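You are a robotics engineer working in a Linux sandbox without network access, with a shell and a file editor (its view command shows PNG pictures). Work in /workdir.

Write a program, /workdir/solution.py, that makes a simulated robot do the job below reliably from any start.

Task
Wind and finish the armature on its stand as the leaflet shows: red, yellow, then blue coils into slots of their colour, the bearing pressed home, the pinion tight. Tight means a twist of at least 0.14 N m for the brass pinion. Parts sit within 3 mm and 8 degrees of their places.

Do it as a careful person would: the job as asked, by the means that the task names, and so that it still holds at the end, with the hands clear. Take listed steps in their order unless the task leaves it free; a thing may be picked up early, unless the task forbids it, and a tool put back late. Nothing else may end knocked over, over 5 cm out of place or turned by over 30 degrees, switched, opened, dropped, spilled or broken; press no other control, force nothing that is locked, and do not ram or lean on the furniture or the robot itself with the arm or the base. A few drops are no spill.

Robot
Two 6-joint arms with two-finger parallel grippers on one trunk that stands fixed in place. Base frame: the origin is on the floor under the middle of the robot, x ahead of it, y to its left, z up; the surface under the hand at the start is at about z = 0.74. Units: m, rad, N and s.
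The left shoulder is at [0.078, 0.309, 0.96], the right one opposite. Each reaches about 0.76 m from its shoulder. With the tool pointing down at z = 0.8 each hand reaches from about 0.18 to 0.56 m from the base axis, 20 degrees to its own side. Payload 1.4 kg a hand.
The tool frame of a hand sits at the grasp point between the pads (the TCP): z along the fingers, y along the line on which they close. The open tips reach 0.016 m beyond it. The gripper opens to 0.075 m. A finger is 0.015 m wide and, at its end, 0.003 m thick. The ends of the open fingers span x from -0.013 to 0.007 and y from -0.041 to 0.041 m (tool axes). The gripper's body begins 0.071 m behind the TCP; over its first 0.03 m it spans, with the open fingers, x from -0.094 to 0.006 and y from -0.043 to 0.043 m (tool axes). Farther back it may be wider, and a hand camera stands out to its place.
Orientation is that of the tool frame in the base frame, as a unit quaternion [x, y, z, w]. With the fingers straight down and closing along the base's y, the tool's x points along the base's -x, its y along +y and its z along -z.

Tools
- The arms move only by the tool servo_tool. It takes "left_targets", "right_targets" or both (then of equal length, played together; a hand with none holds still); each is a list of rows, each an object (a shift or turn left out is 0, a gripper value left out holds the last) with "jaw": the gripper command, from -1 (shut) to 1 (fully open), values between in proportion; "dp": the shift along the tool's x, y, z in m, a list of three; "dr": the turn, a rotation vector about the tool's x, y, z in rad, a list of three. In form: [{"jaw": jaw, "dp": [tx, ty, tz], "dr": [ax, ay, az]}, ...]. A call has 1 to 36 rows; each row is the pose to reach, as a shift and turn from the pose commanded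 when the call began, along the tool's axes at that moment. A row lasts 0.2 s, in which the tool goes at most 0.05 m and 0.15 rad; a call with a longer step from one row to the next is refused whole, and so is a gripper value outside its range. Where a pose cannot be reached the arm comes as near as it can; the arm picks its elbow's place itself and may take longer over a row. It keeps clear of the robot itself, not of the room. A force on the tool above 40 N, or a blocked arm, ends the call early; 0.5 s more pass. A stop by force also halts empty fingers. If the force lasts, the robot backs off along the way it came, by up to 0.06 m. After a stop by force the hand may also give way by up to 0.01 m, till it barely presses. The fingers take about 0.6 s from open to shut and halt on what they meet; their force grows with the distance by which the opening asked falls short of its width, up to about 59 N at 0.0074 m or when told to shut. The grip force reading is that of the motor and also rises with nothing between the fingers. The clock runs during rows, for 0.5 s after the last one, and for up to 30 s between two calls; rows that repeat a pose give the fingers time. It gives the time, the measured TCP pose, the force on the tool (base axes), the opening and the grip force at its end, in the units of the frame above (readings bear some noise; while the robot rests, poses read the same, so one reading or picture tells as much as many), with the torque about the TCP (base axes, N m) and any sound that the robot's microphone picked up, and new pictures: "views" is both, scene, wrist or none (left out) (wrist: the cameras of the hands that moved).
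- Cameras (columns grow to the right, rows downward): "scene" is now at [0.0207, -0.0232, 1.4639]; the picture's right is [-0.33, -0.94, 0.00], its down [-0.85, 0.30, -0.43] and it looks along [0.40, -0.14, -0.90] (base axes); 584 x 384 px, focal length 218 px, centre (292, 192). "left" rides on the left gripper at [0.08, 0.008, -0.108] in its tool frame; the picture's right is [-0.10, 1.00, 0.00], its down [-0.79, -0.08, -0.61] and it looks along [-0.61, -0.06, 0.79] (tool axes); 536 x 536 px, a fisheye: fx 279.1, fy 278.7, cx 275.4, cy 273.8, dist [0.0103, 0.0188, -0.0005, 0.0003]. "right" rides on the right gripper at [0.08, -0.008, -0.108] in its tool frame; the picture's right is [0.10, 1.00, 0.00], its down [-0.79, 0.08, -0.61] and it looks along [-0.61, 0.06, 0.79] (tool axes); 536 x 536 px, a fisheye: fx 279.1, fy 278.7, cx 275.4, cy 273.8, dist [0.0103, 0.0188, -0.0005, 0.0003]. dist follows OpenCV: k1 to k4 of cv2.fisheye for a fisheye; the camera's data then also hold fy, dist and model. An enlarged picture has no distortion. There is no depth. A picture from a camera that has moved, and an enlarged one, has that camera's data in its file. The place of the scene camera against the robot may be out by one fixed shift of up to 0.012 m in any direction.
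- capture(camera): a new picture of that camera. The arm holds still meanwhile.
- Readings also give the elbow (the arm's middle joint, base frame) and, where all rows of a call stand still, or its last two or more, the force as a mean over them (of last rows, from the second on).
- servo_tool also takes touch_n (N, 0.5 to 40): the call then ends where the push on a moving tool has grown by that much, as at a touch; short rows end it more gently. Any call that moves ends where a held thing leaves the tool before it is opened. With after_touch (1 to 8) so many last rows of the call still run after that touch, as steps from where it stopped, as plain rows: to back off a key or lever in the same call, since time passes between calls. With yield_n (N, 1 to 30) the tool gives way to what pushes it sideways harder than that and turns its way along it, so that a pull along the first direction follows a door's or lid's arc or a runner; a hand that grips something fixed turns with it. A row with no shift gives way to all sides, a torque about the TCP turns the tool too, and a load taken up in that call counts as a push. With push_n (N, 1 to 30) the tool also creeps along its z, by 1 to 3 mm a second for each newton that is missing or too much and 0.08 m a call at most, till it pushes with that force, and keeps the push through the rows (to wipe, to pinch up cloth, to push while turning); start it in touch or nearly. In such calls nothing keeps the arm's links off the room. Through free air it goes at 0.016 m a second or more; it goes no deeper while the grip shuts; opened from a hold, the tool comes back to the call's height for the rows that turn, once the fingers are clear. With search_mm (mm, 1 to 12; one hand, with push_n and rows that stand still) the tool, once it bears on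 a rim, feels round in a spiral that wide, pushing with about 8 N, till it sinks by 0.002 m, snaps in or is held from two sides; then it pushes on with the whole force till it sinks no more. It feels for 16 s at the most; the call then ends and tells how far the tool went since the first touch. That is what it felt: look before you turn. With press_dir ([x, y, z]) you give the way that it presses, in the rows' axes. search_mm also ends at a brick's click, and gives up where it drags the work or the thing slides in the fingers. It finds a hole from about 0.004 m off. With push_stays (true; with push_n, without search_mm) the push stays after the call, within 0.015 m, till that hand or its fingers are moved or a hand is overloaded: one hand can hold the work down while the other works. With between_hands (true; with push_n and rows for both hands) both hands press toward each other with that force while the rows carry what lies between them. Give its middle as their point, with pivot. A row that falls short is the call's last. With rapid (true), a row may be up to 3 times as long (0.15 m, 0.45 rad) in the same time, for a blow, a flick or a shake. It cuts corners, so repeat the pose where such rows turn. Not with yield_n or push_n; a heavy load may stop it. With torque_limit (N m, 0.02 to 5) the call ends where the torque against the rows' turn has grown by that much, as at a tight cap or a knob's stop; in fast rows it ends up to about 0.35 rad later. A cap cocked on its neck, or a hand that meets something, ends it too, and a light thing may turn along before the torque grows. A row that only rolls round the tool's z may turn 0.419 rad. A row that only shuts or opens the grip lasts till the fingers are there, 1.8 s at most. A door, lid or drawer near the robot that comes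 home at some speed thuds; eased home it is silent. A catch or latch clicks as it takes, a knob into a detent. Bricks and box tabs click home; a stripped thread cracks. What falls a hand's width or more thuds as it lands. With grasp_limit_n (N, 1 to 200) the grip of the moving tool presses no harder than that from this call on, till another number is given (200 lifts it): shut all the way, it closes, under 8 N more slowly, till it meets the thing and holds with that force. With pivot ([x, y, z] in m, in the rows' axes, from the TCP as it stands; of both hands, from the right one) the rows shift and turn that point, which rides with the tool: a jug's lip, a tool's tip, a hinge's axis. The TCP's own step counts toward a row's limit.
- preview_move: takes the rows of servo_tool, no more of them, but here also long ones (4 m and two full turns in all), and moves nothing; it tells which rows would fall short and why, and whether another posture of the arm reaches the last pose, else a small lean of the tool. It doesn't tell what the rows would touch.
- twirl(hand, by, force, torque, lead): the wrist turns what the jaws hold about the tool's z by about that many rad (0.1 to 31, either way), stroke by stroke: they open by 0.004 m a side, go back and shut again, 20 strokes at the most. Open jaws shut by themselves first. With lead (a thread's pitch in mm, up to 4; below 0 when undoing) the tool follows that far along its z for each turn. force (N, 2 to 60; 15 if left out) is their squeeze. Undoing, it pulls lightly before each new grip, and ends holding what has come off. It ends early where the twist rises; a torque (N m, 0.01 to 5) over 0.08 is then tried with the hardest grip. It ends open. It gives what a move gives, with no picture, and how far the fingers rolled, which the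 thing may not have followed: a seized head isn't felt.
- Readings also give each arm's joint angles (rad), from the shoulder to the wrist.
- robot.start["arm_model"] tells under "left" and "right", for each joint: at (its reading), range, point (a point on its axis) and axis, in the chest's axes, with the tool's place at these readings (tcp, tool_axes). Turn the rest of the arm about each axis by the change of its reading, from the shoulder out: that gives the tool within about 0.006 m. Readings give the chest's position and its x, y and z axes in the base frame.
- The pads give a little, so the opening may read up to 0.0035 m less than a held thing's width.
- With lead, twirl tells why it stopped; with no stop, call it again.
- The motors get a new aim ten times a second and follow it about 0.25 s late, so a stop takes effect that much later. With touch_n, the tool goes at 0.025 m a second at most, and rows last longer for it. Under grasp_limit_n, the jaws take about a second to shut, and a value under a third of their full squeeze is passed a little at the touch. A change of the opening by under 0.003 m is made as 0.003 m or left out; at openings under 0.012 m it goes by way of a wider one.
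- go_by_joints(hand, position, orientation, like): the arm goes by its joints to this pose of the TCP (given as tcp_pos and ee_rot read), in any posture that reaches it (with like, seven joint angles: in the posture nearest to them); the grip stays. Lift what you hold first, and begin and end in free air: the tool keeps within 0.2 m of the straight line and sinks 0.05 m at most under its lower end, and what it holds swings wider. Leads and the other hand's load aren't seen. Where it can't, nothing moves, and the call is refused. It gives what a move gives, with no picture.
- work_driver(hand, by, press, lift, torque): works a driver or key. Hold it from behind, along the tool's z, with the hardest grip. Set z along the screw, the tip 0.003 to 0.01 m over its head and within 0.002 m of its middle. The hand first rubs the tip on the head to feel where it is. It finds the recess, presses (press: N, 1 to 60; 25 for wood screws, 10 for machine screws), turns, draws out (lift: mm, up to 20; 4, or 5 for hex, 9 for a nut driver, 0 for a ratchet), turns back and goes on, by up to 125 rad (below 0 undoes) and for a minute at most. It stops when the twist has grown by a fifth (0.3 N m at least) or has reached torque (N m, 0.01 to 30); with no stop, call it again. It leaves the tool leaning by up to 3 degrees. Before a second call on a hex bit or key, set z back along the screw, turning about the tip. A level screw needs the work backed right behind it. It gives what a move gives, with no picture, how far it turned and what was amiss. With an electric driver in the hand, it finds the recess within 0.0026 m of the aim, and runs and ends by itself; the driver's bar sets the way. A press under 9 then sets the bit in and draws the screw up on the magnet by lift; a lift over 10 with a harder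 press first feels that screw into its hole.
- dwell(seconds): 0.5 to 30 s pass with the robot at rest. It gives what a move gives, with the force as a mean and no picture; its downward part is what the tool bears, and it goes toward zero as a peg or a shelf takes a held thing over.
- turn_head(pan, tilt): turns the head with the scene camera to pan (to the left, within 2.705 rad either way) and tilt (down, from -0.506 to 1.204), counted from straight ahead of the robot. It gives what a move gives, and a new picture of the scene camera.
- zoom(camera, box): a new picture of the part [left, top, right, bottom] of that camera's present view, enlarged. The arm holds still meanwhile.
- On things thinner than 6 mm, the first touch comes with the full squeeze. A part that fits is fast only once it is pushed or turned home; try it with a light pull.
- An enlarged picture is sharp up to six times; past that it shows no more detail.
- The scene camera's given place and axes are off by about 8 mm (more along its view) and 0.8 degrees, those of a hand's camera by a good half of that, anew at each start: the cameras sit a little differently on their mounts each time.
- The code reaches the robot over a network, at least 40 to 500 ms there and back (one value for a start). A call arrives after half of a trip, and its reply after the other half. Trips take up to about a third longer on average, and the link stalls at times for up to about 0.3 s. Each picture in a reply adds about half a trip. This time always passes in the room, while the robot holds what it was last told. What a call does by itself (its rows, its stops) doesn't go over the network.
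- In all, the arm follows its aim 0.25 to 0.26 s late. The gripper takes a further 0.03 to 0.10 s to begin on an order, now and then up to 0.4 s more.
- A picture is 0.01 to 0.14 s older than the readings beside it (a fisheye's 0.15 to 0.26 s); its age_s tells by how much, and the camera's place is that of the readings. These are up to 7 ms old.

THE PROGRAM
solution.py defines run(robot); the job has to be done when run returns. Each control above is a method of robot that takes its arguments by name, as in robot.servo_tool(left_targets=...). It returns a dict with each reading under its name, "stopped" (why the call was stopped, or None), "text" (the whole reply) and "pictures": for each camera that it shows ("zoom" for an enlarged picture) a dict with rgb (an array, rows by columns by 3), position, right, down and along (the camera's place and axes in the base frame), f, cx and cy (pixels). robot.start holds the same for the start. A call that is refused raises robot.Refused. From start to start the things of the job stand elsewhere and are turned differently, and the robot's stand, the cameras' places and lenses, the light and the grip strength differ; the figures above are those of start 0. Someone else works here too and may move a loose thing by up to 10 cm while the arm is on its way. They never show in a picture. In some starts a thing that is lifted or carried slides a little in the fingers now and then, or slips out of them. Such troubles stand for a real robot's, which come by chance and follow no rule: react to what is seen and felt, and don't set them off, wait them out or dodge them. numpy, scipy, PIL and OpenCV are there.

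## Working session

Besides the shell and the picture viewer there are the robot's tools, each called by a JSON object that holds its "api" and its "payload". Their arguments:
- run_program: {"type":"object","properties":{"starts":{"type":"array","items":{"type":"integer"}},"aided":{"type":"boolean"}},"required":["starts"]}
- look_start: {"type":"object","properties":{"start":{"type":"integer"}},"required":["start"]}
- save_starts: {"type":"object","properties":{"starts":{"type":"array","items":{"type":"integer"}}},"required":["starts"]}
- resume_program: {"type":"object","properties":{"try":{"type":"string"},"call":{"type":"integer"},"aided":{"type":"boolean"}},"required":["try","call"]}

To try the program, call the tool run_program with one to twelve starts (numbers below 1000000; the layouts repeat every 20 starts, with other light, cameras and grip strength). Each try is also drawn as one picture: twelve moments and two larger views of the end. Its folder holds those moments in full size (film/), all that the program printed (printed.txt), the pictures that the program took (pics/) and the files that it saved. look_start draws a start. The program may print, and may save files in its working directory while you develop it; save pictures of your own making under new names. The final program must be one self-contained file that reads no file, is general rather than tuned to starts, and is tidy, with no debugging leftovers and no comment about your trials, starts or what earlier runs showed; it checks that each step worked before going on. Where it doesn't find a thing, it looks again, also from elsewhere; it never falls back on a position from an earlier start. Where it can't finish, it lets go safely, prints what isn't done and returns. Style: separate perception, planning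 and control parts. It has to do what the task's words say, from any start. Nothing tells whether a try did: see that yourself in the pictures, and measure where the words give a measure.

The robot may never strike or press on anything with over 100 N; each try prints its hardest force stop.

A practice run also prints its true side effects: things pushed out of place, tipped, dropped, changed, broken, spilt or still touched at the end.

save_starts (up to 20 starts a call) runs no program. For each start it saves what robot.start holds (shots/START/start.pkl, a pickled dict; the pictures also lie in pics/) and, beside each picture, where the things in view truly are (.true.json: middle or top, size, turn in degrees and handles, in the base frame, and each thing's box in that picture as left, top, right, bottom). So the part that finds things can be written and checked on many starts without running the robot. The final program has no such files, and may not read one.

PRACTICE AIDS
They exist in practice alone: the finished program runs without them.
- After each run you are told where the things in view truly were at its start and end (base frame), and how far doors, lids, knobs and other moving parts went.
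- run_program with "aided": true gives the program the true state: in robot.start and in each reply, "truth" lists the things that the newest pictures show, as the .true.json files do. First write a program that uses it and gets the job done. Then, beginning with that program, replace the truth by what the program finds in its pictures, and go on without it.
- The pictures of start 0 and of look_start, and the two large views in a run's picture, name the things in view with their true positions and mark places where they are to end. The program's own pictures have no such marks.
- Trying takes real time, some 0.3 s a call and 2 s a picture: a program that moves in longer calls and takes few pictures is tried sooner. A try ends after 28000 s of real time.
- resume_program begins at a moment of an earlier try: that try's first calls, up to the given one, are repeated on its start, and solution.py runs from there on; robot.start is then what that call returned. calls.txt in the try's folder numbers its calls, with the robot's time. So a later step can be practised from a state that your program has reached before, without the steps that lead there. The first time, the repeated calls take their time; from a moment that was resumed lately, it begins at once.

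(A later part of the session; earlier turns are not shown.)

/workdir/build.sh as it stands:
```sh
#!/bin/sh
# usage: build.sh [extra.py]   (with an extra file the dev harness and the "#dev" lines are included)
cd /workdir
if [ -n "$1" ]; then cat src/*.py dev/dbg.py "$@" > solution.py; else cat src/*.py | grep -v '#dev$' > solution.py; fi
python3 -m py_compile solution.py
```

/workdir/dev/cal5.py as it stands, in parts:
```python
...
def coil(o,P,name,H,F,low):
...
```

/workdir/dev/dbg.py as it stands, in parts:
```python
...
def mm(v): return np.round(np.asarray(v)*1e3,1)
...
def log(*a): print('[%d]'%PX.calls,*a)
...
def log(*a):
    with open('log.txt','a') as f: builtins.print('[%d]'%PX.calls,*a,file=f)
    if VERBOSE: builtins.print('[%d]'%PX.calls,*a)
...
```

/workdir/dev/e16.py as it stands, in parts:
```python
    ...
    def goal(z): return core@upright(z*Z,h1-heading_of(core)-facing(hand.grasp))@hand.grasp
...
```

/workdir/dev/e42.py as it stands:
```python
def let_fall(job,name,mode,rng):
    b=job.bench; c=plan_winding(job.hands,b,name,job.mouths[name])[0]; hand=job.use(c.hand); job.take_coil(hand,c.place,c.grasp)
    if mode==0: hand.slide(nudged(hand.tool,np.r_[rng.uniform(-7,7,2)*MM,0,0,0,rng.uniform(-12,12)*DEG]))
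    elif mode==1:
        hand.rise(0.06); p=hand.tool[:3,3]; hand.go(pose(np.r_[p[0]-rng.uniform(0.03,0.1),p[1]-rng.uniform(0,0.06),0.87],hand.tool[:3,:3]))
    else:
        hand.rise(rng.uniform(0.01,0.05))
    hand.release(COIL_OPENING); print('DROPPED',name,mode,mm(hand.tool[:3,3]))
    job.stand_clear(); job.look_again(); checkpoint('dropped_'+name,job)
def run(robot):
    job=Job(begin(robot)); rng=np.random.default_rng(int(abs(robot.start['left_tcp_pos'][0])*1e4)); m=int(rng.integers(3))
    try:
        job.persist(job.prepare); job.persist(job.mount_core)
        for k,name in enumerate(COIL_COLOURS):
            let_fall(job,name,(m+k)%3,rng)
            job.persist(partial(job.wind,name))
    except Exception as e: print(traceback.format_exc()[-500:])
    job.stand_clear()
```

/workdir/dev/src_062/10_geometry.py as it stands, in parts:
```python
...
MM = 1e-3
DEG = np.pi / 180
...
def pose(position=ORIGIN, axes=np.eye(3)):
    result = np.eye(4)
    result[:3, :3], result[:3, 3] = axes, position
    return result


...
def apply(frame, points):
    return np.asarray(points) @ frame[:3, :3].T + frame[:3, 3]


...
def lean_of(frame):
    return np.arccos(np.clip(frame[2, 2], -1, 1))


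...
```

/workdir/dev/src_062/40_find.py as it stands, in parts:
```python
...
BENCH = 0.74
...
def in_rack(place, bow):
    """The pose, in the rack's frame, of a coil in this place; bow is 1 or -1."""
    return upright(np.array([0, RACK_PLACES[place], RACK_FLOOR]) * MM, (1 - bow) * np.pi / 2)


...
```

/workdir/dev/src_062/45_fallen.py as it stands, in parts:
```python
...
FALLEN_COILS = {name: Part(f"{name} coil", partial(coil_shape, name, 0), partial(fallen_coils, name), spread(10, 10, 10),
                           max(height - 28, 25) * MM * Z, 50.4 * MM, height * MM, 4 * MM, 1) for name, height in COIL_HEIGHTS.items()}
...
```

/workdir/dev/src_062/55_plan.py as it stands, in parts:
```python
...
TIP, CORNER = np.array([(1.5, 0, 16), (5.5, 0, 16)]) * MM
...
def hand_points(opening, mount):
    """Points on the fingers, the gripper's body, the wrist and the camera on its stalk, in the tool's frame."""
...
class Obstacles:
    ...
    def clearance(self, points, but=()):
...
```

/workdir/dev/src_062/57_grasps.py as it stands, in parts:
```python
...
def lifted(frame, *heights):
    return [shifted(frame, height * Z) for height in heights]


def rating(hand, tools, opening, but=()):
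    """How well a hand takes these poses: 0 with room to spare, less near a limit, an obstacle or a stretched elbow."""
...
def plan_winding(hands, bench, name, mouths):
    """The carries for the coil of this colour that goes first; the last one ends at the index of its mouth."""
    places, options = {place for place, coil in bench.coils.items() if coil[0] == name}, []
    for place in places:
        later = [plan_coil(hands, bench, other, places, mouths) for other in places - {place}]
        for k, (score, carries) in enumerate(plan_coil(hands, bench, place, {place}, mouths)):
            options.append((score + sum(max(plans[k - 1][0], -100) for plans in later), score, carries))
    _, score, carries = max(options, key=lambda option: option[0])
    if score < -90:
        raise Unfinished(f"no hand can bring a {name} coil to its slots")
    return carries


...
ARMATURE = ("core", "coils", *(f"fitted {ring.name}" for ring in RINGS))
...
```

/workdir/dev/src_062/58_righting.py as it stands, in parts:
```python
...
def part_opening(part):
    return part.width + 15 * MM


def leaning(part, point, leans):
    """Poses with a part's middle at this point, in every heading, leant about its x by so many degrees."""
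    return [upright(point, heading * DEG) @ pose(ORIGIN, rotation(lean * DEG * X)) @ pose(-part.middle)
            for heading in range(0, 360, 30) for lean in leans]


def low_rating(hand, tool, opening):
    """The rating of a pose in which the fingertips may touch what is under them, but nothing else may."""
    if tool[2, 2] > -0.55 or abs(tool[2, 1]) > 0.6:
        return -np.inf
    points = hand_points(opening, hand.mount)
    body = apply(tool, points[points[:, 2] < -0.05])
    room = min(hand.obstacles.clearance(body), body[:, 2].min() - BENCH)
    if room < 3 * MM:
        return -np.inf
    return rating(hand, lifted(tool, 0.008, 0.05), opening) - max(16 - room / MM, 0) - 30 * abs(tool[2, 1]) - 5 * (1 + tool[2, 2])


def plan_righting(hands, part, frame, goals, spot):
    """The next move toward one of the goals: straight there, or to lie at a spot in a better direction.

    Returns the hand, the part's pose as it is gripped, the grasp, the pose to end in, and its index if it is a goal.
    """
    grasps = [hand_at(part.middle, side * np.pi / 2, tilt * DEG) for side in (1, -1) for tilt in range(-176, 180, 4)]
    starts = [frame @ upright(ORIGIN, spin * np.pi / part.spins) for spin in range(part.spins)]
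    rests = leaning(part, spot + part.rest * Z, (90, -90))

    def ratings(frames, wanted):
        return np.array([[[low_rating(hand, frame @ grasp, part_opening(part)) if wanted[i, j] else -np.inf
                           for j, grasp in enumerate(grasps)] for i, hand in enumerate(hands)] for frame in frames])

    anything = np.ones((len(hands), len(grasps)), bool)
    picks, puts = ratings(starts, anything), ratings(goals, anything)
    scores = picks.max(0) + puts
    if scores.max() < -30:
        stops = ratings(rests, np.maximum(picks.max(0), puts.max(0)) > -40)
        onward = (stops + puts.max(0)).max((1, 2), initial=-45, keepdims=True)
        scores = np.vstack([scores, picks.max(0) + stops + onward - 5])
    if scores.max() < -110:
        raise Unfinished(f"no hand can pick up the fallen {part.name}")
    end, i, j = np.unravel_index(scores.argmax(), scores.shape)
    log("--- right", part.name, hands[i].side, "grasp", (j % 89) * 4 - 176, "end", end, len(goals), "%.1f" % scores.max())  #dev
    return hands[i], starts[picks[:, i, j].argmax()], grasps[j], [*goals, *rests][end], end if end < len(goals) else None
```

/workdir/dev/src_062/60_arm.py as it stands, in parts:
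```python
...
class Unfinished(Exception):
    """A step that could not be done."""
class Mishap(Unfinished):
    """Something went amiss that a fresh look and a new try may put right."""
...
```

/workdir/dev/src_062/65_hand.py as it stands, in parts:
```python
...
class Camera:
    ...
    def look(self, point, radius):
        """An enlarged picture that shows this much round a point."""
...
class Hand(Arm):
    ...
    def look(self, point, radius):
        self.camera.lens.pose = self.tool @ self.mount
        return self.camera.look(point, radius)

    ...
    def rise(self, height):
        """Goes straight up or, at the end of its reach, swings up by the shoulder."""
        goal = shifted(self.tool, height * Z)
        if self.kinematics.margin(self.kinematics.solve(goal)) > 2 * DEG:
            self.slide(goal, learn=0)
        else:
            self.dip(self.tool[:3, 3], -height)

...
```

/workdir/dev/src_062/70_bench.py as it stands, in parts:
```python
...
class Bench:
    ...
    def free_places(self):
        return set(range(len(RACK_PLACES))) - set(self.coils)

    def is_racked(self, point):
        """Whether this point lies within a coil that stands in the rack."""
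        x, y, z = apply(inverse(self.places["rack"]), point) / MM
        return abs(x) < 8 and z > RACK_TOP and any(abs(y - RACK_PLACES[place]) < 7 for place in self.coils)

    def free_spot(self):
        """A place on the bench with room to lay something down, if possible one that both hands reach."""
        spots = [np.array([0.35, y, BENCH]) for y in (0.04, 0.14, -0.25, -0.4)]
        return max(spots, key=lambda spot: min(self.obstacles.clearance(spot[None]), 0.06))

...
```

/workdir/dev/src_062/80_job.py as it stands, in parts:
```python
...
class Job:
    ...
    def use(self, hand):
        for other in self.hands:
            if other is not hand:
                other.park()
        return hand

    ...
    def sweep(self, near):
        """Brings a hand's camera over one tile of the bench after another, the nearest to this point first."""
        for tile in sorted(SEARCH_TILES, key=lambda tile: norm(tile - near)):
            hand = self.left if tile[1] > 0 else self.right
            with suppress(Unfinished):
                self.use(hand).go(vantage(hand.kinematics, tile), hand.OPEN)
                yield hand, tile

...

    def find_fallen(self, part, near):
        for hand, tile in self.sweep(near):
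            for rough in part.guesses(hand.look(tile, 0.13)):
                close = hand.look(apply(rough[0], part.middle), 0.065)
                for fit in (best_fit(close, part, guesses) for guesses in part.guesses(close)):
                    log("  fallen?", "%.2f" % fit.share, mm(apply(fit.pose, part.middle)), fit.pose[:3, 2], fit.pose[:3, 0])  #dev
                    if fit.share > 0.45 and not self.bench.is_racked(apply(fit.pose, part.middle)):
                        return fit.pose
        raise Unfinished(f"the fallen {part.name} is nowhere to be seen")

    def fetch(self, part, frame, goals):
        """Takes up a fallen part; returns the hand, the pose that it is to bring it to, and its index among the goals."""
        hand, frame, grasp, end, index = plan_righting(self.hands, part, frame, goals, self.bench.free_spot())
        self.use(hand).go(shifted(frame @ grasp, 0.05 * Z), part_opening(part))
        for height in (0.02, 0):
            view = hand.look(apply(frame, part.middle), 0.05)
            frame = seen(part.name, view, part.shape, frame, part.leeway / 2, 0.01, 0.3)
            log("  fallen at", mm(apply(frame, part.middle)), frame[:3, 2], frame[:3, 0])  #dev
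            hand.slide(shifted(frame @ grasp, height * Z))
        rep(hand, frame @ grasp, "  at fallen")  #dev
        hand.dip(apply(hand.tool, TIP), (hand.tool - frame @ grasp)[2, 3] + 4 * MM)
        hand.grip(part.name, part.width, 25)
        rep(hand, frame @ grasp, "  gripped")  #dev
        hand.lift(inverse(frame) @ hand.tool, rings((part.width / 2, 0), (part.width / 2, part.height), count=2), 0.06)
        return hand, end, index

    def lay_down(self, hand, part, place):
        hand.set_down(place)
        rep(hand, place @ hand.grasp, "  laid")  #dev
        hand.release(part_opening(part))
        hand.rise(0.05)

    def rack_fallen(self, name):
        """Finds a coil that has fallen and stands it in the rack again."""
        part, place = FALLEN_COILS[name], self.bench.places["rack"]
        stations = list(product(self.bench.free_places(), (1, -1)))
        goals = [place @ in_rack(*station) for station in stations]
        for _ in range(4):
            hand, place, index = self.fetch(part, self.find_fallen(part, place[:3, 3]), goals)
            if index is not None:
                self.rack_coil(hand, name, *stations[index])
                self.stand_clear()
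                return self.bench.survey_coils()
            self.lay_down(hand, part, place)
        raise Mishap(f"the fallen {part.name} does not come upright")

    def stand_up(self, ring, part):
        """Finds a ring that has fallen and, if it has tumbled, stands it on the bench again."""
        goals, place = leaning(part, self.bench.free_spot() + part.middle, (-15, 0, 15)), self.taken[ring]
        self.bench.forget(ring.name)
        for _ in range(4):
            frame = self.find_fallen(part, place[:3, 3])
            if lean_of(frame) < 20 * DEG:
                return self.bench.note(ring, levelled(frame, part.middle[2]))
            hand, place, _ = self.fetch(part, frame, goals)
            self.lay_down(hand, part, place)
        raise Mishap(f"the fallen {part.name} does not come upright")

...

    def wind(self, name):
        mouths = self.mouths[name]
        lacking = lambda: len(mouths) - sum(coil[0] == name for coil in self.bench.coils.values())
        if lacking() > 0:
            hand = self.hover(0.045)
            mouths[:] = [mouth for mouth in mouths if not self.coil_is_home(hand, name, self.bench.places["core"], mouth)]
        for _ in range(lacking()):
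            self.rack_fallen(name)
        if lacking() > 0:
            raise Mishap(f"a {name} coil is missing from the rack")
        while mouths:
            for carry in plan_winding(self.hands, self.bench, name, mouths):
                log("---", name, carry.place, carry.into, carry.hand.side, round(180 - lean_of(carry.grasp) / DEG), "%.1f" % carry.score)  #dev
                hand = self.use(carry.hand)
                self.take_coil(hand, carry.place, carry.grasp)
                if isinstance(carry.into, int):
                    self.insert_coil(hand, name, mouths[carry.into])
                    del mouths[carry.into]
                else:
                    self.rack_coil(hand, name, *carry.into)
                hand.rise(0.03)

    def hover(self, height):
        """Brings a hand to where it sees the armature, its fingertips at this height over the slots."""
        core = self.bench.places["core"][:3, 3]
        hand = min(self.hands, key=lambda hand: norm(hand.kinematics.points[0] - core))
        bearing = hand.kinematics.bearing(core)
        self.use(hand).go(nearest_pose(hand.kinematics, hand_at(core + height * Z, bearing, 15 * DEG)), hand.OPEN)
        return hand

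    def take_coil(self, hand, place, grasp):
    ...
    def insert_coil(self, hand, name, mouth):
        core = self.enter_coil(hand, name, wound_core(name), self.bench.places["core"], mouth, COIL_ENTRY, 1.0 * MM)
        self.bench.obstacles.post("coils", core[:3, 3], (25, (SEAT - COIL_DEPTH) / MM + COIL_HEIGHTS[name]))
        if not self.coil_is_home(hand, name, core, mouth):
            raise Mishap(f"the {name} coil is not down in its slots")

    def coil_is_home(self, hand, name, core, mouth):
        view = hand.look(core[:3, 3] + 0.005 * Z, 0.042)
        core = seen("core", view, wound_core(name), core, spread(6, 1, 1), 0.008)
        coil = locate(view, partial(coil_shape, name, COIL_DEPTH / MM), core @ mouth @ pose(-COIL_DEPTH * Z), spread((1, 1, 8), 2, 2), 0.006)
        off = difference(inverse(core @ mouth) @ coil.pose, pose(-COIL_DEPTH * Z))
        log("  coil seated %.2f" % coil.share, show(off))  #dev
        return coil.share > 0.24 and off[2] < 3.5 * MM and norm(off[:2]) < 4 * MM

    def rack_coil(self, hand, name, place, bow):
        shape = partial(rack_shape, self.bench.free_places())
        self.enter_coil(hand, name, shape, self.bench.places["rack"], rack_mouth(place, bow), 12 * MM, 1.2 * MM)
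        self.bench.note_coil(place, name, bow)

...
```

```bash
cd /workdir && grep -h "trying again\|STOPPED" runs/05[14-9]*/printed.txt runs/06[12]*/printed.txt | cut -c1-150; sed -n 50,66p runs/054_start54/log.txt | cut -c1-160; grep -n "left the tool" -B3 runs/051_start50/log.txt | cut -c1-160 | head -20; sed -n 1,60p runs/059_start74/log.txt | sed -n 38,60p | cut -c1-160
```

```text
[58] trying again: the core does not sit in its stand
[117] trying again: the coil is not seen where it should be
[144] trying again: the coil is not seen where it should be
[171] trying again: the coil is not seen where it should be
[198] trying again: the coil is not seen where it should be
[225] trying again: the coil is not seen where it should be
[252] trying again: the coil is not seen where it should be
[148] trying again: the yellow coil does not go in
[412] trying again: the bearing is not seen where it should be
[485]    [485] STOPPED stopped in row 9 (right hand): the held thing left the tool; the commanded pose is now the measured one
[485] trying again: stopped in row 9 (right hand): the held thing left the tool; the commanded pose is now the measured one
[498] trying again: the pinion is not seen where it should be
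[511] trying again: the pinion is not seen where it should be
[524] trying again: the pinion is not seen where it should be
[537] trying again: the pinion is not seen where it should be
[550] trying again: the pinion is not seen where it should be
[353] trying again: the armature leans in its stand
[389] trying again: the armature leans in its stand
[428] trying again: the armature leans in its stand
[281] trying again: the collar is not seen where it should be
[360] trying again: the armature leans in its stand
[398] trying again: the armature leans in its stand
[430] trying again: the armature leans in its stand
[462] trying again: the armature leans in its stand
[495] trying again: the armature leans in its stand
[107] trying again: the left hand does not come to rest where it should
[111]    [111] STOPPED stopped in row 10 (left hand): the held thing left the tool; the commanded pose is now the measured one
[110] trying again: the right arm cannot reach [0.53 0.07 0.81]
[395] trying again: the armature leans in its stand
[409] trying again: the collar is not between the fingers
[428] trying again: the collar is not between the fingers
[446] trying again: the collar is not between the fingers
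[467] trying again: the collar is not between the fingers
[486] trying again: the collar is not seen in the fingers
[283] trying again: the collar is not seen where it should be
[239] trying again: the blue coil does not go in
[348] trying again: the fan is not seen where it should be
[262] trying again: the blue coil does not go in
[55] trying again: the core does not sit in its stand
[35]    [35] STOPPED stopped in row 12 (right hand): the held thing left the tool; the commanded pose is now the measured one
[35] trying again: stopped in row 12 (right hand): the held thing left the tool; the commanded pose is now the measured one
[79] trying again: the core does not sit in its stand
[246] trying again: the band is not seen where it should be
[242] trying again: the band is not seen where it should be
[508] trying again: the pinion is not seen where it should be
[525] trying again: the pinion is not seen where it should be
[544] trying again: the pinion is not seen where it should be
[563] trying again: the pinion is not seen where it should be
[580] trying again: the pinion is not seen where it should be
[599] trying again: the pinion is not seen where it should be
[531]    [531] STOPPED stopped in row 8 (right hand): the held thing left the tool; the commanded pose is now the measured one
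[531] trying again: stopped in row 8 (right hand): the held thing left the tool; the commanded pose is now the measured one
[96]   in hand 0.95 [-0. -0.  0.] [ 0. -0. -0.]
[96]   coil in mouth [-9.9 -8.  29.2] [-3.7  2.   0.3]
[98]   in hand 0.94 [ 0.1  0.  -0. ] [0.1 0.1 0.1]
[98]   coil in mouth [-9.5 -8.5 29.2] [-4.3  1.6  0.6]
[100]   in hand 0.95 [-0.5  0.5  0.3] [ 1.   0.7 -0.4]
[100]   coil in mouth [-8.8 -8.  28.9] [-3.2  0.8 -0.1]
[102]   in hand 0.94 [ 0. -0.  0.] [-0.  -0.1  0.1]
[102]   coil in mouth [-10.3  -7.7  29.4] [-2.5  3.2  0. ]
[104]   in hand 0.95 [ 0.  -0.1  0.1] [-0.1 -0.3  0.6]
[104]   coil in mouth [-10.   -7.9  29.4] [-3.1  3.1  0.7]
[106]   in hand 0.95 [-0.2  0.  -0.1] [ 0.1  0.6 -0.4]
[106]   coil in mouth [-9.4 -7.8 29.1] [-2.4  2.5 -0.1]
[107] trying again: the left hand does not come to rest where it should
[111]    [111] STOPPED stopped in row 10 (left hand): the held thing left the tool; the commanded pose is now the measured one
[117]   found band [ 602.9 -358.5  740. ] 0.81 0.96
[118]   found collar [ 369.3 -148.5  740. ] 0.96 0.96
[119]   found fan [ 444.1 -305.9  740. ] 0.97 1.00
249-[479]   ring at [ 448.8 -437.3  739.4] 0.6
250-[481]   ring at [ 448.2 -439.   739.1] 0.6
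251-[483]   at ring [ 0.1 -0.3 -0.7] [ 0.1  0.2 -0. ] dq [ 1.6 -3.  -1.2 -1.2  3.2  6.2] F [ 2.  -1.4 -1.1] w 43.7
252:[485]    [485] STOPPED stopped in row 9 (right hand): the held thing left the tool; the commanded pose is now the measured one
253:[485] trying again: stopped in row 9 (right hand): the held thing left the tool; the commanded pose is now the measured one
[79] trying again: the core does not sit in its stand
[85]   found core [463.  -96.9 842. ] 0.61 0.86
[86]   found band [ 603.1 -360.8  740. ] 0.81 0.82
[87]   found collar [ 368.2 -150.5  740. ] 0.96 0.95
[88]   found fan [ 443.7 -308.5  740. ] 0.96 1.00
[89]   found bearing [ 492.1 -429.5  740. ] 0.81 0.59
[90]   found pinion [ 416.7 -409.2  740. ] 0.85 0.91
[94]   found rack [498.7 140.7 740. ] 0.76 0.83
[95] --- core right 32 31
[106]   in hand 0.95 [-0.4 -0.3 -0.3] [ 0.2  0.1 -0.3]
[106]   core over stand [-1.1 -0.2 45.5] [-1.4  1.1 -0.3]
[109]   in hand 0.96 [-0.  0. -0.] [ 0. -0. -0.]
[109]   core over stand [ 1.   1.9 48.5] [-0.8  0.5 -0.2]
[112]   in hand 0.94 [-0. -0.  0.] [ 0.  0. -0.]
[112]   core over stand [-0.1  2.2 37.9] [-0.6  0.5 -0.1]
[115]   in hand 0.94 [-0. -0. -0.] [ 0. -0. -0.]
[115]   core over stand [ 0.5  0.9 37.9] [-0.9  0.3 -0.2]
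[118]   in hand 0.94 [-0. -0. -0.] [ 0. -0. -0.]
[118]   core over stand [ 0.7  2.1 17.1] [-0.5  0.3  0.3]
[120]   in hand 0.95 [-0. -0. -0.] [ 0. -0. -0.]
[120]   core over stand [ 0.7  2.  17. ] [-0.4  0.3  0.3]
[123]   in hand 0.94 [-0. -0.  0.] [ 0.  -0.1 -0. ]
[123]   core over stand [ 0.   0.3 -2. ] [-0.4  0.  -0.2]
```

```bash
cd /workdir && cp -r src dev/src_063 && python3 - <<'E'
import re
def sub(path,old,new):
    s=open(path).read(); assert s.count(old)==1,(path,old,s.count(old)); open(path,'w').write(s.replace(old,new))
def between(path,a,b,new):
    s=open(path).read(); i=s.index(a); j=s.index(b,i); open(path,'w').write(s[:i]+new+s[j:])
between('src/70_bench.py','    def is_racked','    def free_spot','''    def racked(self, name):
        return {place for place, coil in self.coils.items() if coil[0] == name}

''')
sub('src/57_grasps.py','places, options = {place for place, coil in bench.coils.items() if coil[0] == name}, []','places, options = bench.racked(name), []')
J='src/80_job.py'
between(J,'    def find_fallen','    def fetch','''    def find_fallen(self, part, near):
        """The pose of a part that has fallen; the search goes on till it is seen plainly, or else the best sight counts."""
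        best = 0.35, None
        for hand, tile in self.sweep(near):
            for rough in part.guesses(hand.look(tile, 0.13)):
                close = hand.look(apply(rough[0], part.middle), 0.065)
                for fit in (best_fit(close, part, guesses) for guesses in part.guesses(close)):
                    log("  fallen?", "%.2f" % fit.share, mm(apply(fit.pose, part.middle)), fit.pose[:3, 2], fit.pose[:3, 0])  #dev
                    best = max(best, (fit.share, fit.pose), key=lambda match: match[0])
            if best[0] > 0.6:
                break
        if best[1] is None:
            raise Unfinished(f"the fallen {part.name} is nowhere to be seen")
        return best[1]

''')
sub(J,'''and its index among the goals."""
        hand, frame, grasp, end, index = plan''','''and that pose's key if it is a goal."""
        hand, frame, grasp, end, key = plan''')
sub(J,'return hand, end, index','return hand, end, key')
between(J,'    def rack_fallen','    def stand_up','''    def recover_coil(self, name):
        """Finds a coil that has fallen and brings it to its slots or, where that is easier, back into the rack."""
        part, near = FALLEN_COILS[name], self.bench.places["rack"][:3, 3]
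        ends = [*range(len(self.mouths[name])), *product(self.bench.free_places(), (1, -1))]
        goals = {into: self.bench.places["core"] @ self.mouths[name][into] if isinstance(into, int)
                 else self.bench.places["rack"] @ in_rack(*into) for into in ends}
        for _ in range(4):
            hand, place, into = self.fetch(part, self.find_fallen(part, near), goals)
            if into is not None:
                return self.deliver(hand, name, into)
            self.lay_down(hand, part, place)
            near = place[:3, 3]
        raise Mishap(f"the fallen {part.name} does not come upright")

''')
sub(J,'goals, place = leaning(part, self.bench.free_spot() + part.middle, (-15, 0, 15)), self.taken[ring]','goals, place = dict(enumerate(leaning(part, self.bench.free_spot() + part.middle, (-15, 0, 15)))), self.taken[ring]')
between(J,'    def wind','    def hover','''    def wind(self, name):
        mouths = self.mouths[name]
        if len(self.bench.racked(name)) < len(mouths):
            hand = self.hover(0.045)
            mouths[:] = [mouth for mouth in mouths if not self.coil_is_home(hand, name, self.bench.places["core"], mouth)]
        while mouths:
            if not self.bench.racked(name):
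                self.recover_coil(name)
                continue
            for carry in plan_winding(self.hands, self.bench, name, mouths):
                log("---", name, carry.place, carry.into, carry.hand.side, round(180 - lean_of(carry.grasp) / DEG), "%.1f" % carry.score)  #dev
                self.take_coil(self.use(carry.hand), carry.place, carry.grasp)
                self.deliver(carry.hand, name, carry.into)

    def deliver(self, hand, name, into):
        """Puts the held coil into a mouth of the core, given by its index, or into a place of the rack with its bow."""
        if isinstance(into, int):
            self.insert_coil(hand, name, self.mouths[name][into])
            del self.mouths[name][into]
        else:
            self.rack_coil(hand, name, *into)
        hand.rise(0.03)

''')
R='src/58_righting.py'
between(R,'def low_rating','def plan_righting','''def low_rating(hand, tool, part):
    """The rating of a pose in which the fingertips may touch what is under them, but nothing else may."""
    if tool[2, 2] > -0.55 or abs(tool[2, 1]) > 0.6:
        return -np.inf
    points = hand_points(part.width, hand.mount)
    body = apply(tool, points[points[:, 2] < -0.05])
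    room = min(hand.obstacles.clearance(body), body[:, 2].min() - BENCH)
    if room < 3 * MM:
        return -np.inf
    sight = np.linspace(hand.mount[:3, 3], 2 * TIP, 12)
    elbow_room = hand.obstacles.clearance(apply(tool, np.vstack([points, sight])), ("rack", "stand", *ARMATURE))
    cramped = max(16 - room / MM, 0) + 1.5 * max(15 - elbow_room / MM, 0)
    return rating(hand, lifted(tool, 0.008, 0.05), part_opening(part)) - cramped - 30 * abs(tool[2, 1]) - 5 * (1 + tool[2, 2])


''')
sub(R,'low_rating(hand, frame @ grasp, part_opening(part)) if','low_rating(hand, frame @ grasp, part) if')
sub(R,'and its index if it is a goal.','and its key if it is a goal.')
sub(R,'ratings(goals, anything)','ratings(goals.values(), anything)')
s=open(R).read(); i=s.index('    log("--- right"'); 
open(R,'w').write(s[:i]+'''    key, place = [*goals.items(), *product([None], rests)][end]
    log("--- right", part.name, hands[i].side, "grasp", (j % 89) * 4 - 176, "end", end, key, "%.1f" % scores.max())  #dev
    return hands[i], starts[picks[:, i, j].argmax()], grasps[j], place, key


''')
E
sed -n '/^def plan_righting/,$p' src/58_righting.py; grep -n "RACK_TOP\|RACK_FLOOR\|^COIL_HEIGHTS\|^LEG\|RACK_PLACES =" src/30_shapes.py; grep -v "found\|in hand" runs/063_start5/log.txt | sed -n '/DROPPED red/,$p' | cut -c1-170 | head -50
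```

```text
def plan_righting(hands, part, frame, goals, spot):
    """The next move toward one of the goals: straight there, or to lie at a spot in a better direction.

    Returns the hand, the part's pose as it is gripped, the grasp, the pose to end in, and its key if it is a goal.
    """
    grasps = [hand_at(part.middle, side * np.pi / 2, tilt * DEG) for side in (1, -1) for tilt in range(-176, 180, 4)]
    starts = [frame @ upright(ORIGIN, spin * np.pi / part.spins) for spin in range(part.spins)]
    rests = leaning(part, spot + part.rest * Z, (90, -90))

    def ratings(frames, wanted):
        return np.array([[[low_rating(hand, frame @ grasp, part) if wanted[i, j] else -np.inf
                           for j, grasp in enumerate(grasps)] for i, hand in enumerate(hands)] for frame in frames])

    anything = np.ones((len(hands), len(grasps)), bool)
    picks, puts = ratings(starts, anything), ratings(goals.values(), anything)
    scores = picks.max(0) + puts
    if scores.max() < -30:
        stops = ratings(rests, np.maximum(picks.max(0), puts.max(0)) > -40)
        onward = (stops + puts.max(0)).max((1, 2), initial=-45, keepdims=True)
        scores = np.vstack([scores, picks.max(0) + stops + onward - 5])
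    if scores.max() < -110:
        raise Unfinished(f"no hand can pick up the fallen {part.name}")
    end, i, j = np.unravel_index(scores.argmax(), scores.shape)
    key, place = [*goals.items(), *product([None], rests)][end]
    log("--- right", part.name, hands[i].side, "grasp", (j % 89) * 4 - 176, "end", end, key, "%.1f" % scores.max())  #dev
    return hands[i], starts[picks[:, i, j].argmax()], grasps[j], place, key


114:COIL_HEIGHTS = {"red": 45.0, "yellow": 53.0, "blue": 61.0}
115:LEG = 22.22
150:RACK_PLACES = 42.0 * (np.arange(6) - 2.5)
151:RACK_FLOOR, RACK_TOP = 6.0, 22.05
157:    outline.silhouette(np.vstack([rectangle(35.9, 125.7, z) for z in (0, RACK_TOP)]), EDGE_OF[is_wood], 260)
160:            corners = rectangle(4.5, 3.31, RACK_TOP) + (x, y, 0)
[83] DROPPED red 0 [487.7  56.8 823.4]
[100] == checkpoint dropped_red call 100
[103]   coil seated 0.00 [ 0. -0.  0.] [ 0.  0. -0.]
[104]   coil seated 0.05 [1.5 1.4 7. ] [-3.4  4.2  0.3]
[109]   fallen? 0.72 [574.5 122.2 738.5] [ 0.45 -0.89  0.08] [-0.89 -0.45 -0.  ]
[109] --- right red coil left grasp 108 end 13 2 -75.5
[112]   fallen at [574.7 125.1 744.7] [ 0.44 -0.89  0.11] [-0.9  -0.45 -0.  ]
[114]   fallen at [572.5 124.9 743.5] [ 0.44 -0.89  0.11] [-0.9  -0.44 -0.  ]
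[115]   at fallen [-0.7 -0.1 -1.9] [ 0.   0.1 -0.1] dq [ 1.8 -1.5 -0.8 -2.3  5.4  5.4] F [-1.7  0.9  0. ] w 65.1
[117] trying again: the red coil is not between the fingers
[136]   coil seated 0.00 [ 0.  0. -0.] [ 0.  0. -0.]
[137]   coil seated 0.00 [ 0.  0. -0.] [ 0.  0. -0.]
[142]   fallen? 0.65 [568.  119.9 739. ] [ 0.5  -0.86  0.09] [-0.87 -0.5  -0.  ]
[142] --- right red coil left grasp 108 end 13 2 -76.5
[145]   fallen at [566.4 122.5 743.2] [ 0.49 -0.87  0.11] [-0.87 -0.49 -0.  ]
[147]   fallen at [566.  122.8 743. ] [ 0.49 -0.87  0.11] [-0.87 -0.49 -0.  ]
[148]   at fallen [-1.5  0.7 -3.4] [ 0.3  0.3 -0. ] dq [ 2.1  0.9  0.4 -3.2  7.8  5. ] F [-1.   1.1 -0.4] w 67.0
[150] trying again: the red coil is not between the fingers
[174]   coil seated 0.00 [ 0.  0. -0.] [ 0.  0. -0.]
[175]   coil seated 0.00 [-0.  0.  0.] [-0.  0. -0.]
[180]   fallen? 0.67 [568.9 120.6 738.9] [ 0.5  -0.86  0.09] [-0.86 -0.51 -0.  ]
[180] --- right red coil left grasp 108 end 13 2 -73.5
[183]   fallen at [567.6 122.9 743.2] [ 0.49 -0.86  0.11] [-0.87 -0.5  -0.  ]
[185]   fallen at [567.1 123.3 743. ] [ 0.5  -0.86  0.11] [-0.87 -0.5  -0.  ]
[186]   at fallen [-0.9  2.  -2.1] [0.3 0.7 0.2] dq [ -0.8   5.7 -12.3  13.    7.3   5.6] F [-6.5  1.3 -0.1] w 67.0
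[188] trying again: the red coil is not between the fingers
[212]   coil seated 0.00 [ 0. -0.  0.] [-0. -0.  0.]
[213]   coil seated 0.05 [1.5 1.4 6.9] [-3.3  4.3  0.4]
[218]   fallen? 0.53 [568.  107.  734.7] [ 0.2  -0.97  0.16] [-0.98 -0.19  0.1 ]
[218] --- right red coil left grasp 120 end 17 2 -84.3
[221]   fallen at [561.  109.9 743.5] [ 0.26 -0.96  0.12] [-0.97 -0.26 -0.  ]
[223]   fallen at [560.3 109.1 743.1] [ 0.26 -0.96  0.11] [-0.97 -0.26 -0.01]
[224]   at fallen [  1.   -1.9 -17.3] [ 0.4 -1.1 -0.5] dq [  9.   23.4  23.3 -65.8  18.   -2.2] F [-0.1  3.   7.8] w 65.3
[226] trying again: the red coil is not between the fingers
[250]   coil seated 0.00 [0. 0. 0.] [0. 0. 0.]
[251]   coil seated 0.00 [0. 0. 0.] [-0.  0. -0.]
[256]   fallen? 0.58 [563.5 106.8 736.9] [ 0.27 -0.96  0.08] [-0.96 -0.27  0.  ]
[256]  ~~~~~~~~~~^^^^^^^^^^^^^^^^^^^^^^^^^^^^^^^^^^^^^^^^^^^^^^^^^^^
  File "solution.py", line 1854, in fetch
    hand, frame, grasp, end, index = plan_righting(self.hands, part, frame, goals, self.bench.free_spot())
                                     ~~~~~~~~~~~~~^^^^^^^^^^^^^^^^^^^^^^^^^^^^^^^^^^^^^^^^^^^^^^^^^^^^^^^^
  File "solution.py", line 1252, in plan_righting
    raise Unfinished(f"no hand can pick up the fallen {part.name}")
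<run_path>.Unfinished: no hand can pick up the fallen red coil
```

```bash
cd /workdir && ./build.sh dev/e42.py
```

```text
(no output)
```

{"api": "run_program", "payload": {"starts": [3,6,7,8,9,10]}}

```text
start 3: the program ran to its end; ended at 938 s after 482 calls; force stops 0; side effects: none; picture: runs/064_start3/film.png
truly, at the start (base frame, m): unwound core middle [0.53, -0.26, 0.828], turned -70.0 degrees; red sleeved coil middle [0.495, 0.038, 0.768], turned 0.0 degrees; red sleeved coil middle [0.495, 0.08, 0.768], turned 0.0 degrees; yellow sleeved coil middle [0.495, 0.122, 0.772], turned 0.0 degrees; yellow sleeved coil middle [0.495, 0.164, 0.772], turned 0.0 degrees; blue sleeved coil middle [0.495, 0.206, 0.776], turned 0.0 degrees; blue sleeved coil middle [0.495, 0.248, 0.776], turned 0.0 degrees; binding band middle [0.549, -0.379, 0.746], turned -127.0 degrees; shaft collar middle [0.322, -0.123, 0.744], turned -88.0 degrees; cooling fan middle [0.375, -0.262, 0.745], turned -71.0 degrees; ball bearing middle [0.364, -0.346, 0.744], turned -111.0 degrees; brass pinion middle [0.625, -0.439, 0.749], turned -65.0 degrees
truly, at the end (base frame, m): unwound core middle [0.455, -0.1, 0.832], turned -90.0 degrees; red sleeved coil middle [0.446, -0.101, 0.834], turned 90.0 degrees; red sleeved coil middle [0.463, -0.1, 0.834], turned -90.0 degrees; yellow sleeved coil middle [0.451, -0.108, 0.838], turned 150.0 degrees; yellow sleeved coil middle [0.459, -0.093, 0.838], turned -30.0 degrees; blue sleeved coil middle [0.459, -0.107, 0.842], turned -150.0 degrees; blue sleeved coil middle [0.45, -0.093, 0.842], turned 30.0 degrees; binding band middle [0.549, -0.379, 0.746], turned -127.0 degrees; shaft collar middle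 [0.322, -0.123, 0.744], turned -88.0 degrees; cooling fan middle [0.375, -0.262, 0.745], turned -71.0 degrees; ball bearing middle [0.364, -0.346, 0.744], turned -111.0 degrees; brass pinion middle [0.625, -0.439, 0.749], turned -65.0 degrees
[72] DROPPED red 2 [495.2  33.5 861.4]
[163] DROPPED yellow 0 [486.8 112.7 813. ]
[343] DROPPED blue 1 [435.3 200.3 870.4]

start 6: the program ran to its end; ended at 885 s after 441 calls; force stops 0; side effects: none; picture: runs/064_start6/film.png
truly, at the start (base frame, m): unwound core middle [0.53, -0.26, 0.828], turned -70.0 degrees; red sleeved coil middle [0.495, 0.038, 0.768], turned 0.0 degrees; red sleeved coil middle [0.495, 0.08, 0.768], turned 0.0 degrees; yellow sleeved coil middle [0.495, 0.122, 0.772], turned 0.0 degrees; yellow sleeved coil middle [0.495, 0.164, 0.772], turned 0.0 degrees; blue sleeved coil middle [0.495, 0.206, 0.776], turned 0.0 degrees; blue sleeved coil middle [0.495, 0.248, 0.776], turned 0.0 degrees; binding band middle [0.599, -0.396, 0.746], turned -108.0 degrees; shaft collar middle [0.41, -0.208, 0.744], turned -62.0 degrees; cooling fan middle [0.422, -0.284, 0.745], turned -93.0 degrees; ball bearing middle [0.487, -0.417, 0.744], turned -91.0 degrees; brass pinion middle [0.427, -0.394, 0.749], turned -96.0 degrees; leaflet middle [0.767, -0.096, 0.873], turned -77.0 degrees
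truly, at the end (base frame, m): unwound core middle [0.455, -0.1, 0.832], turned -90.0 degrees; red sleeved coil middle [0.446, -0.1, 0.834], turned 90.0 degrees; red sleeved coil middle [0.463, -0.1, 0.834], turned -90.0 degrees; yellow sleeved coil middle [0.451, -0.107, 0.838], turned 150.0 degrees; yellow sleeved coil middle [0.459, -0.093, 0.838], turned -30.0 degrees; blue sleeved coil middle [0.459, -0.108, 0.842], turned -150.0 degrees; blue sleeved coil middle [0.451, -0.093, 0.842], turned 30.0 degrees; binding band middle [0.599, -0.396, 0.746], turned -108.0 degrees; shaft collar middle [0.41, -0.208, 0.744], turned -62.0 degrees; cooling fan middle [0.422, -0.284, 0.745], turned -93.0 degrees; ball bearing middle [0.487, -0.417, 0.744], turned -91.0 degrees; brass pinion middle [0.427, -0.394, 0.749], turned -96.0 degrees
[74] DROPPED red 0 [496.9  55.1 818.3]
[199]    [199] heard thud
[199] DROPPED yellow 1 [417.   75.9 872.1]
[352] DROPPED blue 2 [497.1 224.2 853.6]

start 7: the program ran to its end; ended at 964 s after 487 calls; force stops 0; side effects: none; picture: runs/064_start7/film.png
truly, at the start (base frame, m): unwound core middle [0.53, -0.26, 0.828], turned -70.0 degrees; red sleeved coil middle [0.495, 0.038, 0.768], turned 0.0 degrees; red sleeved coil middle [0.495, 0.08, 0.768], turned 0.0 degrees; yellow sleeved coil middle [0.495, 0.122, 0.772], turned 0.0 degrees; yellow sleeved coil middle [0.495, 0.164, 0.772], turned 0.0 degrees; blue sleeved coil middle [0.495, 0.206, 0.776], turned 0.0 degrees; blue sleeved coil middle [0.495, 0.248, 0.776], turned 0.0 degrees; binding band middle [0.532, -0.362, 0.746], turned -102.0 degrees; shaft collar middle [0.539, -0.086, 0.744], turned -115.0 degrees; cooling fan middle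 [0.407, -0.361, 0.745], turned -97.0 degrees; ball bearing middle [0.353, -0.274, 0.744], turned -58.0 degrees; brass pinion middle [0.543, -0.446, 0.749], turned -125.0 degrees
truly, at the end (base frame, m): unwound core middle [0.455, -0.1, 0.832], turned -90.0 degrees; red sleeved coil middle [0.447, -0.099, 0.834], turned 90.0 degrees; red sleeved coil middle [0.463, -0.099, 0.834], turned -90.0 degrees; yellow sleeved coil middle [0.451, -0.107, 0.838], turned 150.0 degrees; yellow sleeved coil middle [0.459, -0.093, 0.838], turned -30.0 degrees; blue sleeved coil middle [0.459, -0.107, 0.842], turned -150.0 degrees; blue sleeved coil middle [0.45, -0.093, 0.842], turned 30.0 degrees; binding band middle [0.532, -0.362, 0.746], turned -102.0 degrees; shaft collar middle [0.539, -0.086, 0.744], turned -115.0 degrees; cooling fan middle [0.407, -0.361, 0.745], turned -97.0 degrees; ball bearing middle [0.353, -0.274, 0.744], turned -58.0 degrees; brass pinion middle [0.543, -0.446, 0.749], turned -125.0 degrees
[81] DROPPED red 1 [379.2  21.4 868.3]
[221] DROPPED yellow 2 [482.6 119.9 837.6]
[331]    [331] STOPPED stopped in row 10 (right hand): the held thing left the tool; the commanded pose is now the measured one
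[331] trying again: stopped in row 10 (right hand): the held thing left the tool; the commanded pose is now the measured one
[399] DROPPED blue 0 [469.7 202.1 820.8]

start 8: the program crashed; ended at 972 s after 495 calls; force stops 0; side effects: none; picture: runs/064_start8/film.png
truly, at the start (base frame, m): unwound core middle [0.53, -0.26, 0.828], turned -70.0 degrees; red sleeved coil middle [0.495, 0.038, 0.768], turned 0.0 degrees; red sleeved coil middle [0.495, 0.08, 0.768], turned 0.0 degrees; yellow sleeved coil middle [0.495, 0.122, 0.772], turned 0.0 degrees; yellow sleeved coil middle [0.495, 0.164, 0.772], turned 0.0 degrees; blue sleeved coil middle [0.495, 0.206, 0.776], turned 0.0 degrees; blue sleeved coil middle [0.495, 0.248, 0.776], turned 0.0 degrees; binding band middle [0.553, -0.417, 0.746], turned -102.0 degrees; shaft collar middle [0.425, -0.26, 0.744], turned -102.0 degrees; cooling fan middle [0.466, -0.359, 0.745], turned -99.0 degrees; ball bearing middle [0.399, -0.395, 0.744], turned -106.0 degrees; brass pinion middle [0.39, -0.478, 0.749], turned -79.0 degrees
truly, at the end (base frame, m): unwound core middle [0.455, -0.1, 0.832], turned -90.0 degrees; red sleeved coil middle [0.447, -0.099, 0.834], turned 91.0 degrees; red sleeved coil middle [0.463, -0.1, 0.834], turned -90.0 degrees; yellow sleeved coil middle [0.235, 0.307, 0.743], turned 162.0 degrees; yellow sleeved coil middle [0.459, -0.092, 0.838], turned -30.0 degrees; blue sleeved coil middle [0.495, 0.207, 0.776], turned 0.0 degrees; blue sleeved coil middle [0.495, 0.245, 0.776], turned 0.0 degrees; binding band middle [0.553, -0.417, 0.746], turned -102.0 degrees; shaft collar middle [0.425, -0.26, 0.744], turned -102.0 degrees; cooling fan middle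 [0.466, -0.359, 0.745], turned -99.0 degrees; ball bearing middle [0.399, -0.395, 0.744], turned -106.0 degrees; brass pinion middle [0.39, -0.478, 0.749], turned -79.0 degrees
[68] DROPPED red 0 [493.9  32.3 811.1]
[203] DROPPED yellow 1 [442.7  81.5 869.9]
[298] trying again: the yellow coil is not seen where it should be
[350] trying again: the yellow coil is not between the fingers
[408] trying again: the yellow coil is not between the fingers
[470] trying again: the yellow coil is not seen where it should be
[492] (self.robot.servo_tool(**{f"{self.side}_targets": targets}, **options))
              ~~~~~~~~~~~~~~~~~~~~~^^^^^^^^^^^^^^^^^^^^^^^^^^^^^^^^^^^^^^^^^^^^^^^^
  File "solution.py", line 2290, in call
    s.calls+=1; r=f(**k)
                  ~^^^^^
           ~~~~~~~~~~~~^^
Refused: row 16 steps farther than a row can; nothing moved

Traceback (most recent call last):
  File "solution.py", line 2375, in run
    job.stand_clear()
    ~~~~~~~~~~~~~~~^^
  File "solution.py", line 1811, in stand_clear
    hand.withdraw()
    ~~~~~~~~~~~~~^^
  File "solution.py", line 1639, in withdraw
    self.rise(0.03)
    ~~~~~~~~~^^^^^^
  File "solution.py", line 1552, in rise
    self.slide(goal, learn=0)
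    ~~~~~~~~~~^^^^^^^^^^^^^^^
  File "solution.py", line 1407, in slide
    self.follow(self.line(goal, pace), opening, learn)
    ~~~~~~~~~~~^^^^^^^^^^^^^^^^^^^^^^^^^^^^^^^^^^^^^^^
  File "solution.py", line 2339, in _f
    try: _follow(s,path,opening,learn)
         ~~~~~~~^^^^^^^^^^^^^^^^^^^^^^
  File "solution.py", line 1368, in follow
    if not self.send(aims + [aims[-1], self.aim_for(path[-1])], opening):
           ~~~~~~~~~^^^^^^^^^^^^^^^^^^^^^^^^^^^^^^^^^^^^^^^^^^^^^^^^^^^^
  File "solution.py", line 1340, in send
    self.note(self.robot.servo_tool(**{f"{self.side}_targets": targets}, **options))
              ~~~~~~~~~~~~~~~~~~~~~^^^^^^^^^^^^^^^^^^^^^^^^^^^^^^^^^^^^^^^^^^^^^^^^
  File "solution.py", line 2290, in call
    s.calls+=1; r=f(**k)
                  ~^^^^^
Refused: row 15 steps farther than a row can; nothing moved

start 9: the program ran to its end; ended at 869 s after 465 calls; force stops 0; side effects: none; picture: runs/064_start9/film.png
truly, at the start (base frame, m): unwound core middle [0.53, -0.26, 0.828], turned -70.0 degrees; red sleeved coil middle [0.495, 0.038, 0.768], turned 0.0 degrees; red sleeved coil middle [0.495, 0.08, 0.768], turned 0.0 degrees; yellow sleeved coil middle [0.495, 0.122, 0.772], turned 0.0 degrees; yellow sleeved coil middle [0.495, 0.164, 0.772], turned 0.0 degrees; blue sleeved coil middle [0.495, 0.206, 0.776], turned 0.0 degrees; blue sleeved coil middle [0.495, 0.248, 0.776], turned 0.0 degrees; binding band middle [0.503, -0.37, 0.746], turned -67.0 degrees; shaft collar middle [0.326, -0.098, 0.744], turned -69.0 degrees; cooling fan middle [0.369, -0.202, 0.745], turned -83.0 degrees; ball bearing middle [0.363, -0.336, 0.744], turned -124.0 degrees; brass pinion middle [0.432, -0.417, 0.749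], turned -91.0 degrees; leaflet middle [0.729, -0.167, 0.873], turned -92.0 degrees
truly, at the end (base frame, m): unwound core middle [0.455, -0.1, 0.832], turned -89.0 degrees; red sleeved coil middle [0.447, -0.1, 0.834], turned 90.0 degrees; red sleeved coil middle [0.463, -0.1, 0.834], turned -89.0 degrees; yellow sleeved coil middle [0.451, -0.107, 0.838], turned 150.0 degrees; yellow sleeved coil middle [0.459, -0.093, 0.838], turned -29.0 degrees; blue sleeved coil middle [0.459, -0.107, 0.842], turned -149.0 degrees; blue sleeved coil middle [0.451, -0.092, 0.842], turned 31.0 degrees; binding band middle [0.503, -0.37, 0.746], turned -67.0 degrees; shaft collar middle [0.326, -0.098, 0.744], turned -69.0 degrees; cooling fan middle [0.369, -0.202, 0.745], turned -83.0 degrees; ball bearing middle [0.363, -0.336, 0.744], turned -124.0 degrees; brass pinion middle [0.432, -0.417, 0.749], turned -91.0 degrees
[68]    [68] heard thud
[68] DROPPED red 1 [416.9  -1.9 867.6]
[173] DROPPED yellow 2 [494.3 116.5 827. ]
[360] DROPPED blue 0 [490.3 206.  819. ]

start 10: the program ran to its end; ended at 1317 s after 636 calls; force stops 0; side effects: none; picture: runs/064_start10/film.png
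truly, at the start (base frame, m): unwound core middle [0.53, -0.26, 0.828], turned -70.0 degrees; red sleeved coil middle [0.495, 0.038, 0.768], turned 0.0 degrees; red sleeved coil middle [0.495, 0.08, 0.768], turned 0.0 degrees; yellow sleeved coil middle [0.495, 0.122, 0.772], turned 0.0 degrees; yellow sleeved coil middle [0.495, 0.164, 0.772], turned 0.0 degrees; blue sleeved coil middle [0.495, 0.206, 0.776], turned 0.0 degrees; blue sleeved coil middle [0.495, 0.248, 0.776], turned 0.0 degrees; binding band middle [0.58, -0.379, 0.746], turned -107.0 degrees; shaft collar middle [0.339, -0.178, 0.744], turned -84.0 degrees; cooling fan middle [0.345, -0.312, 0.745], turned -93.0 degrees; ball bearing middle [0.451, -0.388, 0.744], turned -116.0 degrees; brass pinion middle [0.459, -0.444, 0.749], turned -66.0 degrees; leaflet middle [0.766, -0.164, 0.873], turned -90.0 degrees
truly, at the end (base frame, m): unwound core middle [0.455, -0.1, 0.832], turned -90.0 degrees; red sleeved coil middle [0.446, -0.1, 0.834], turned 90.0 degrees; red sleeved coil middle [0.463, -0.099, 0.834], turned -90.0 degrees; yellow sleeved coil middle [0.459, -0.093, 0.838], turned -30.0 degrees; yellow sleeved coil middle [0.45, -0.107, 0.838], turned 150.0 degrees; blue sleeved coil middle [0.459, -0.107, 0.842], turned -150.0 degrees; blue sleeved coil middle [0.45, -0.093, 0.842], turned 30.0 degrees; binding band middle [0.58, -0.379, 0.746], turned -107.0 degrees; shaft collar middle [0.339, -0.178, 0.744], turned -84.0 degrees; cooling fan middle [0.345, -0.312, 0.745], turned -93.0 degrees; ball bearing middle [0.451, -0.388, 0.744], turned -116.0 degrees; brass pinion middle [0.459, -0.444, 0.749], turned -66.0 degrees
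[69] DROPPED red 2 [492.   38.7 824.5]
[225] DROPPED yellow 0 [496.2 118.8 805.7]
[350] DROPPED blue 1 [397.2 194.9 870.9]
[465] trying again: the blue coil does not go in
[553] trying again: the blue coil does not go in
```

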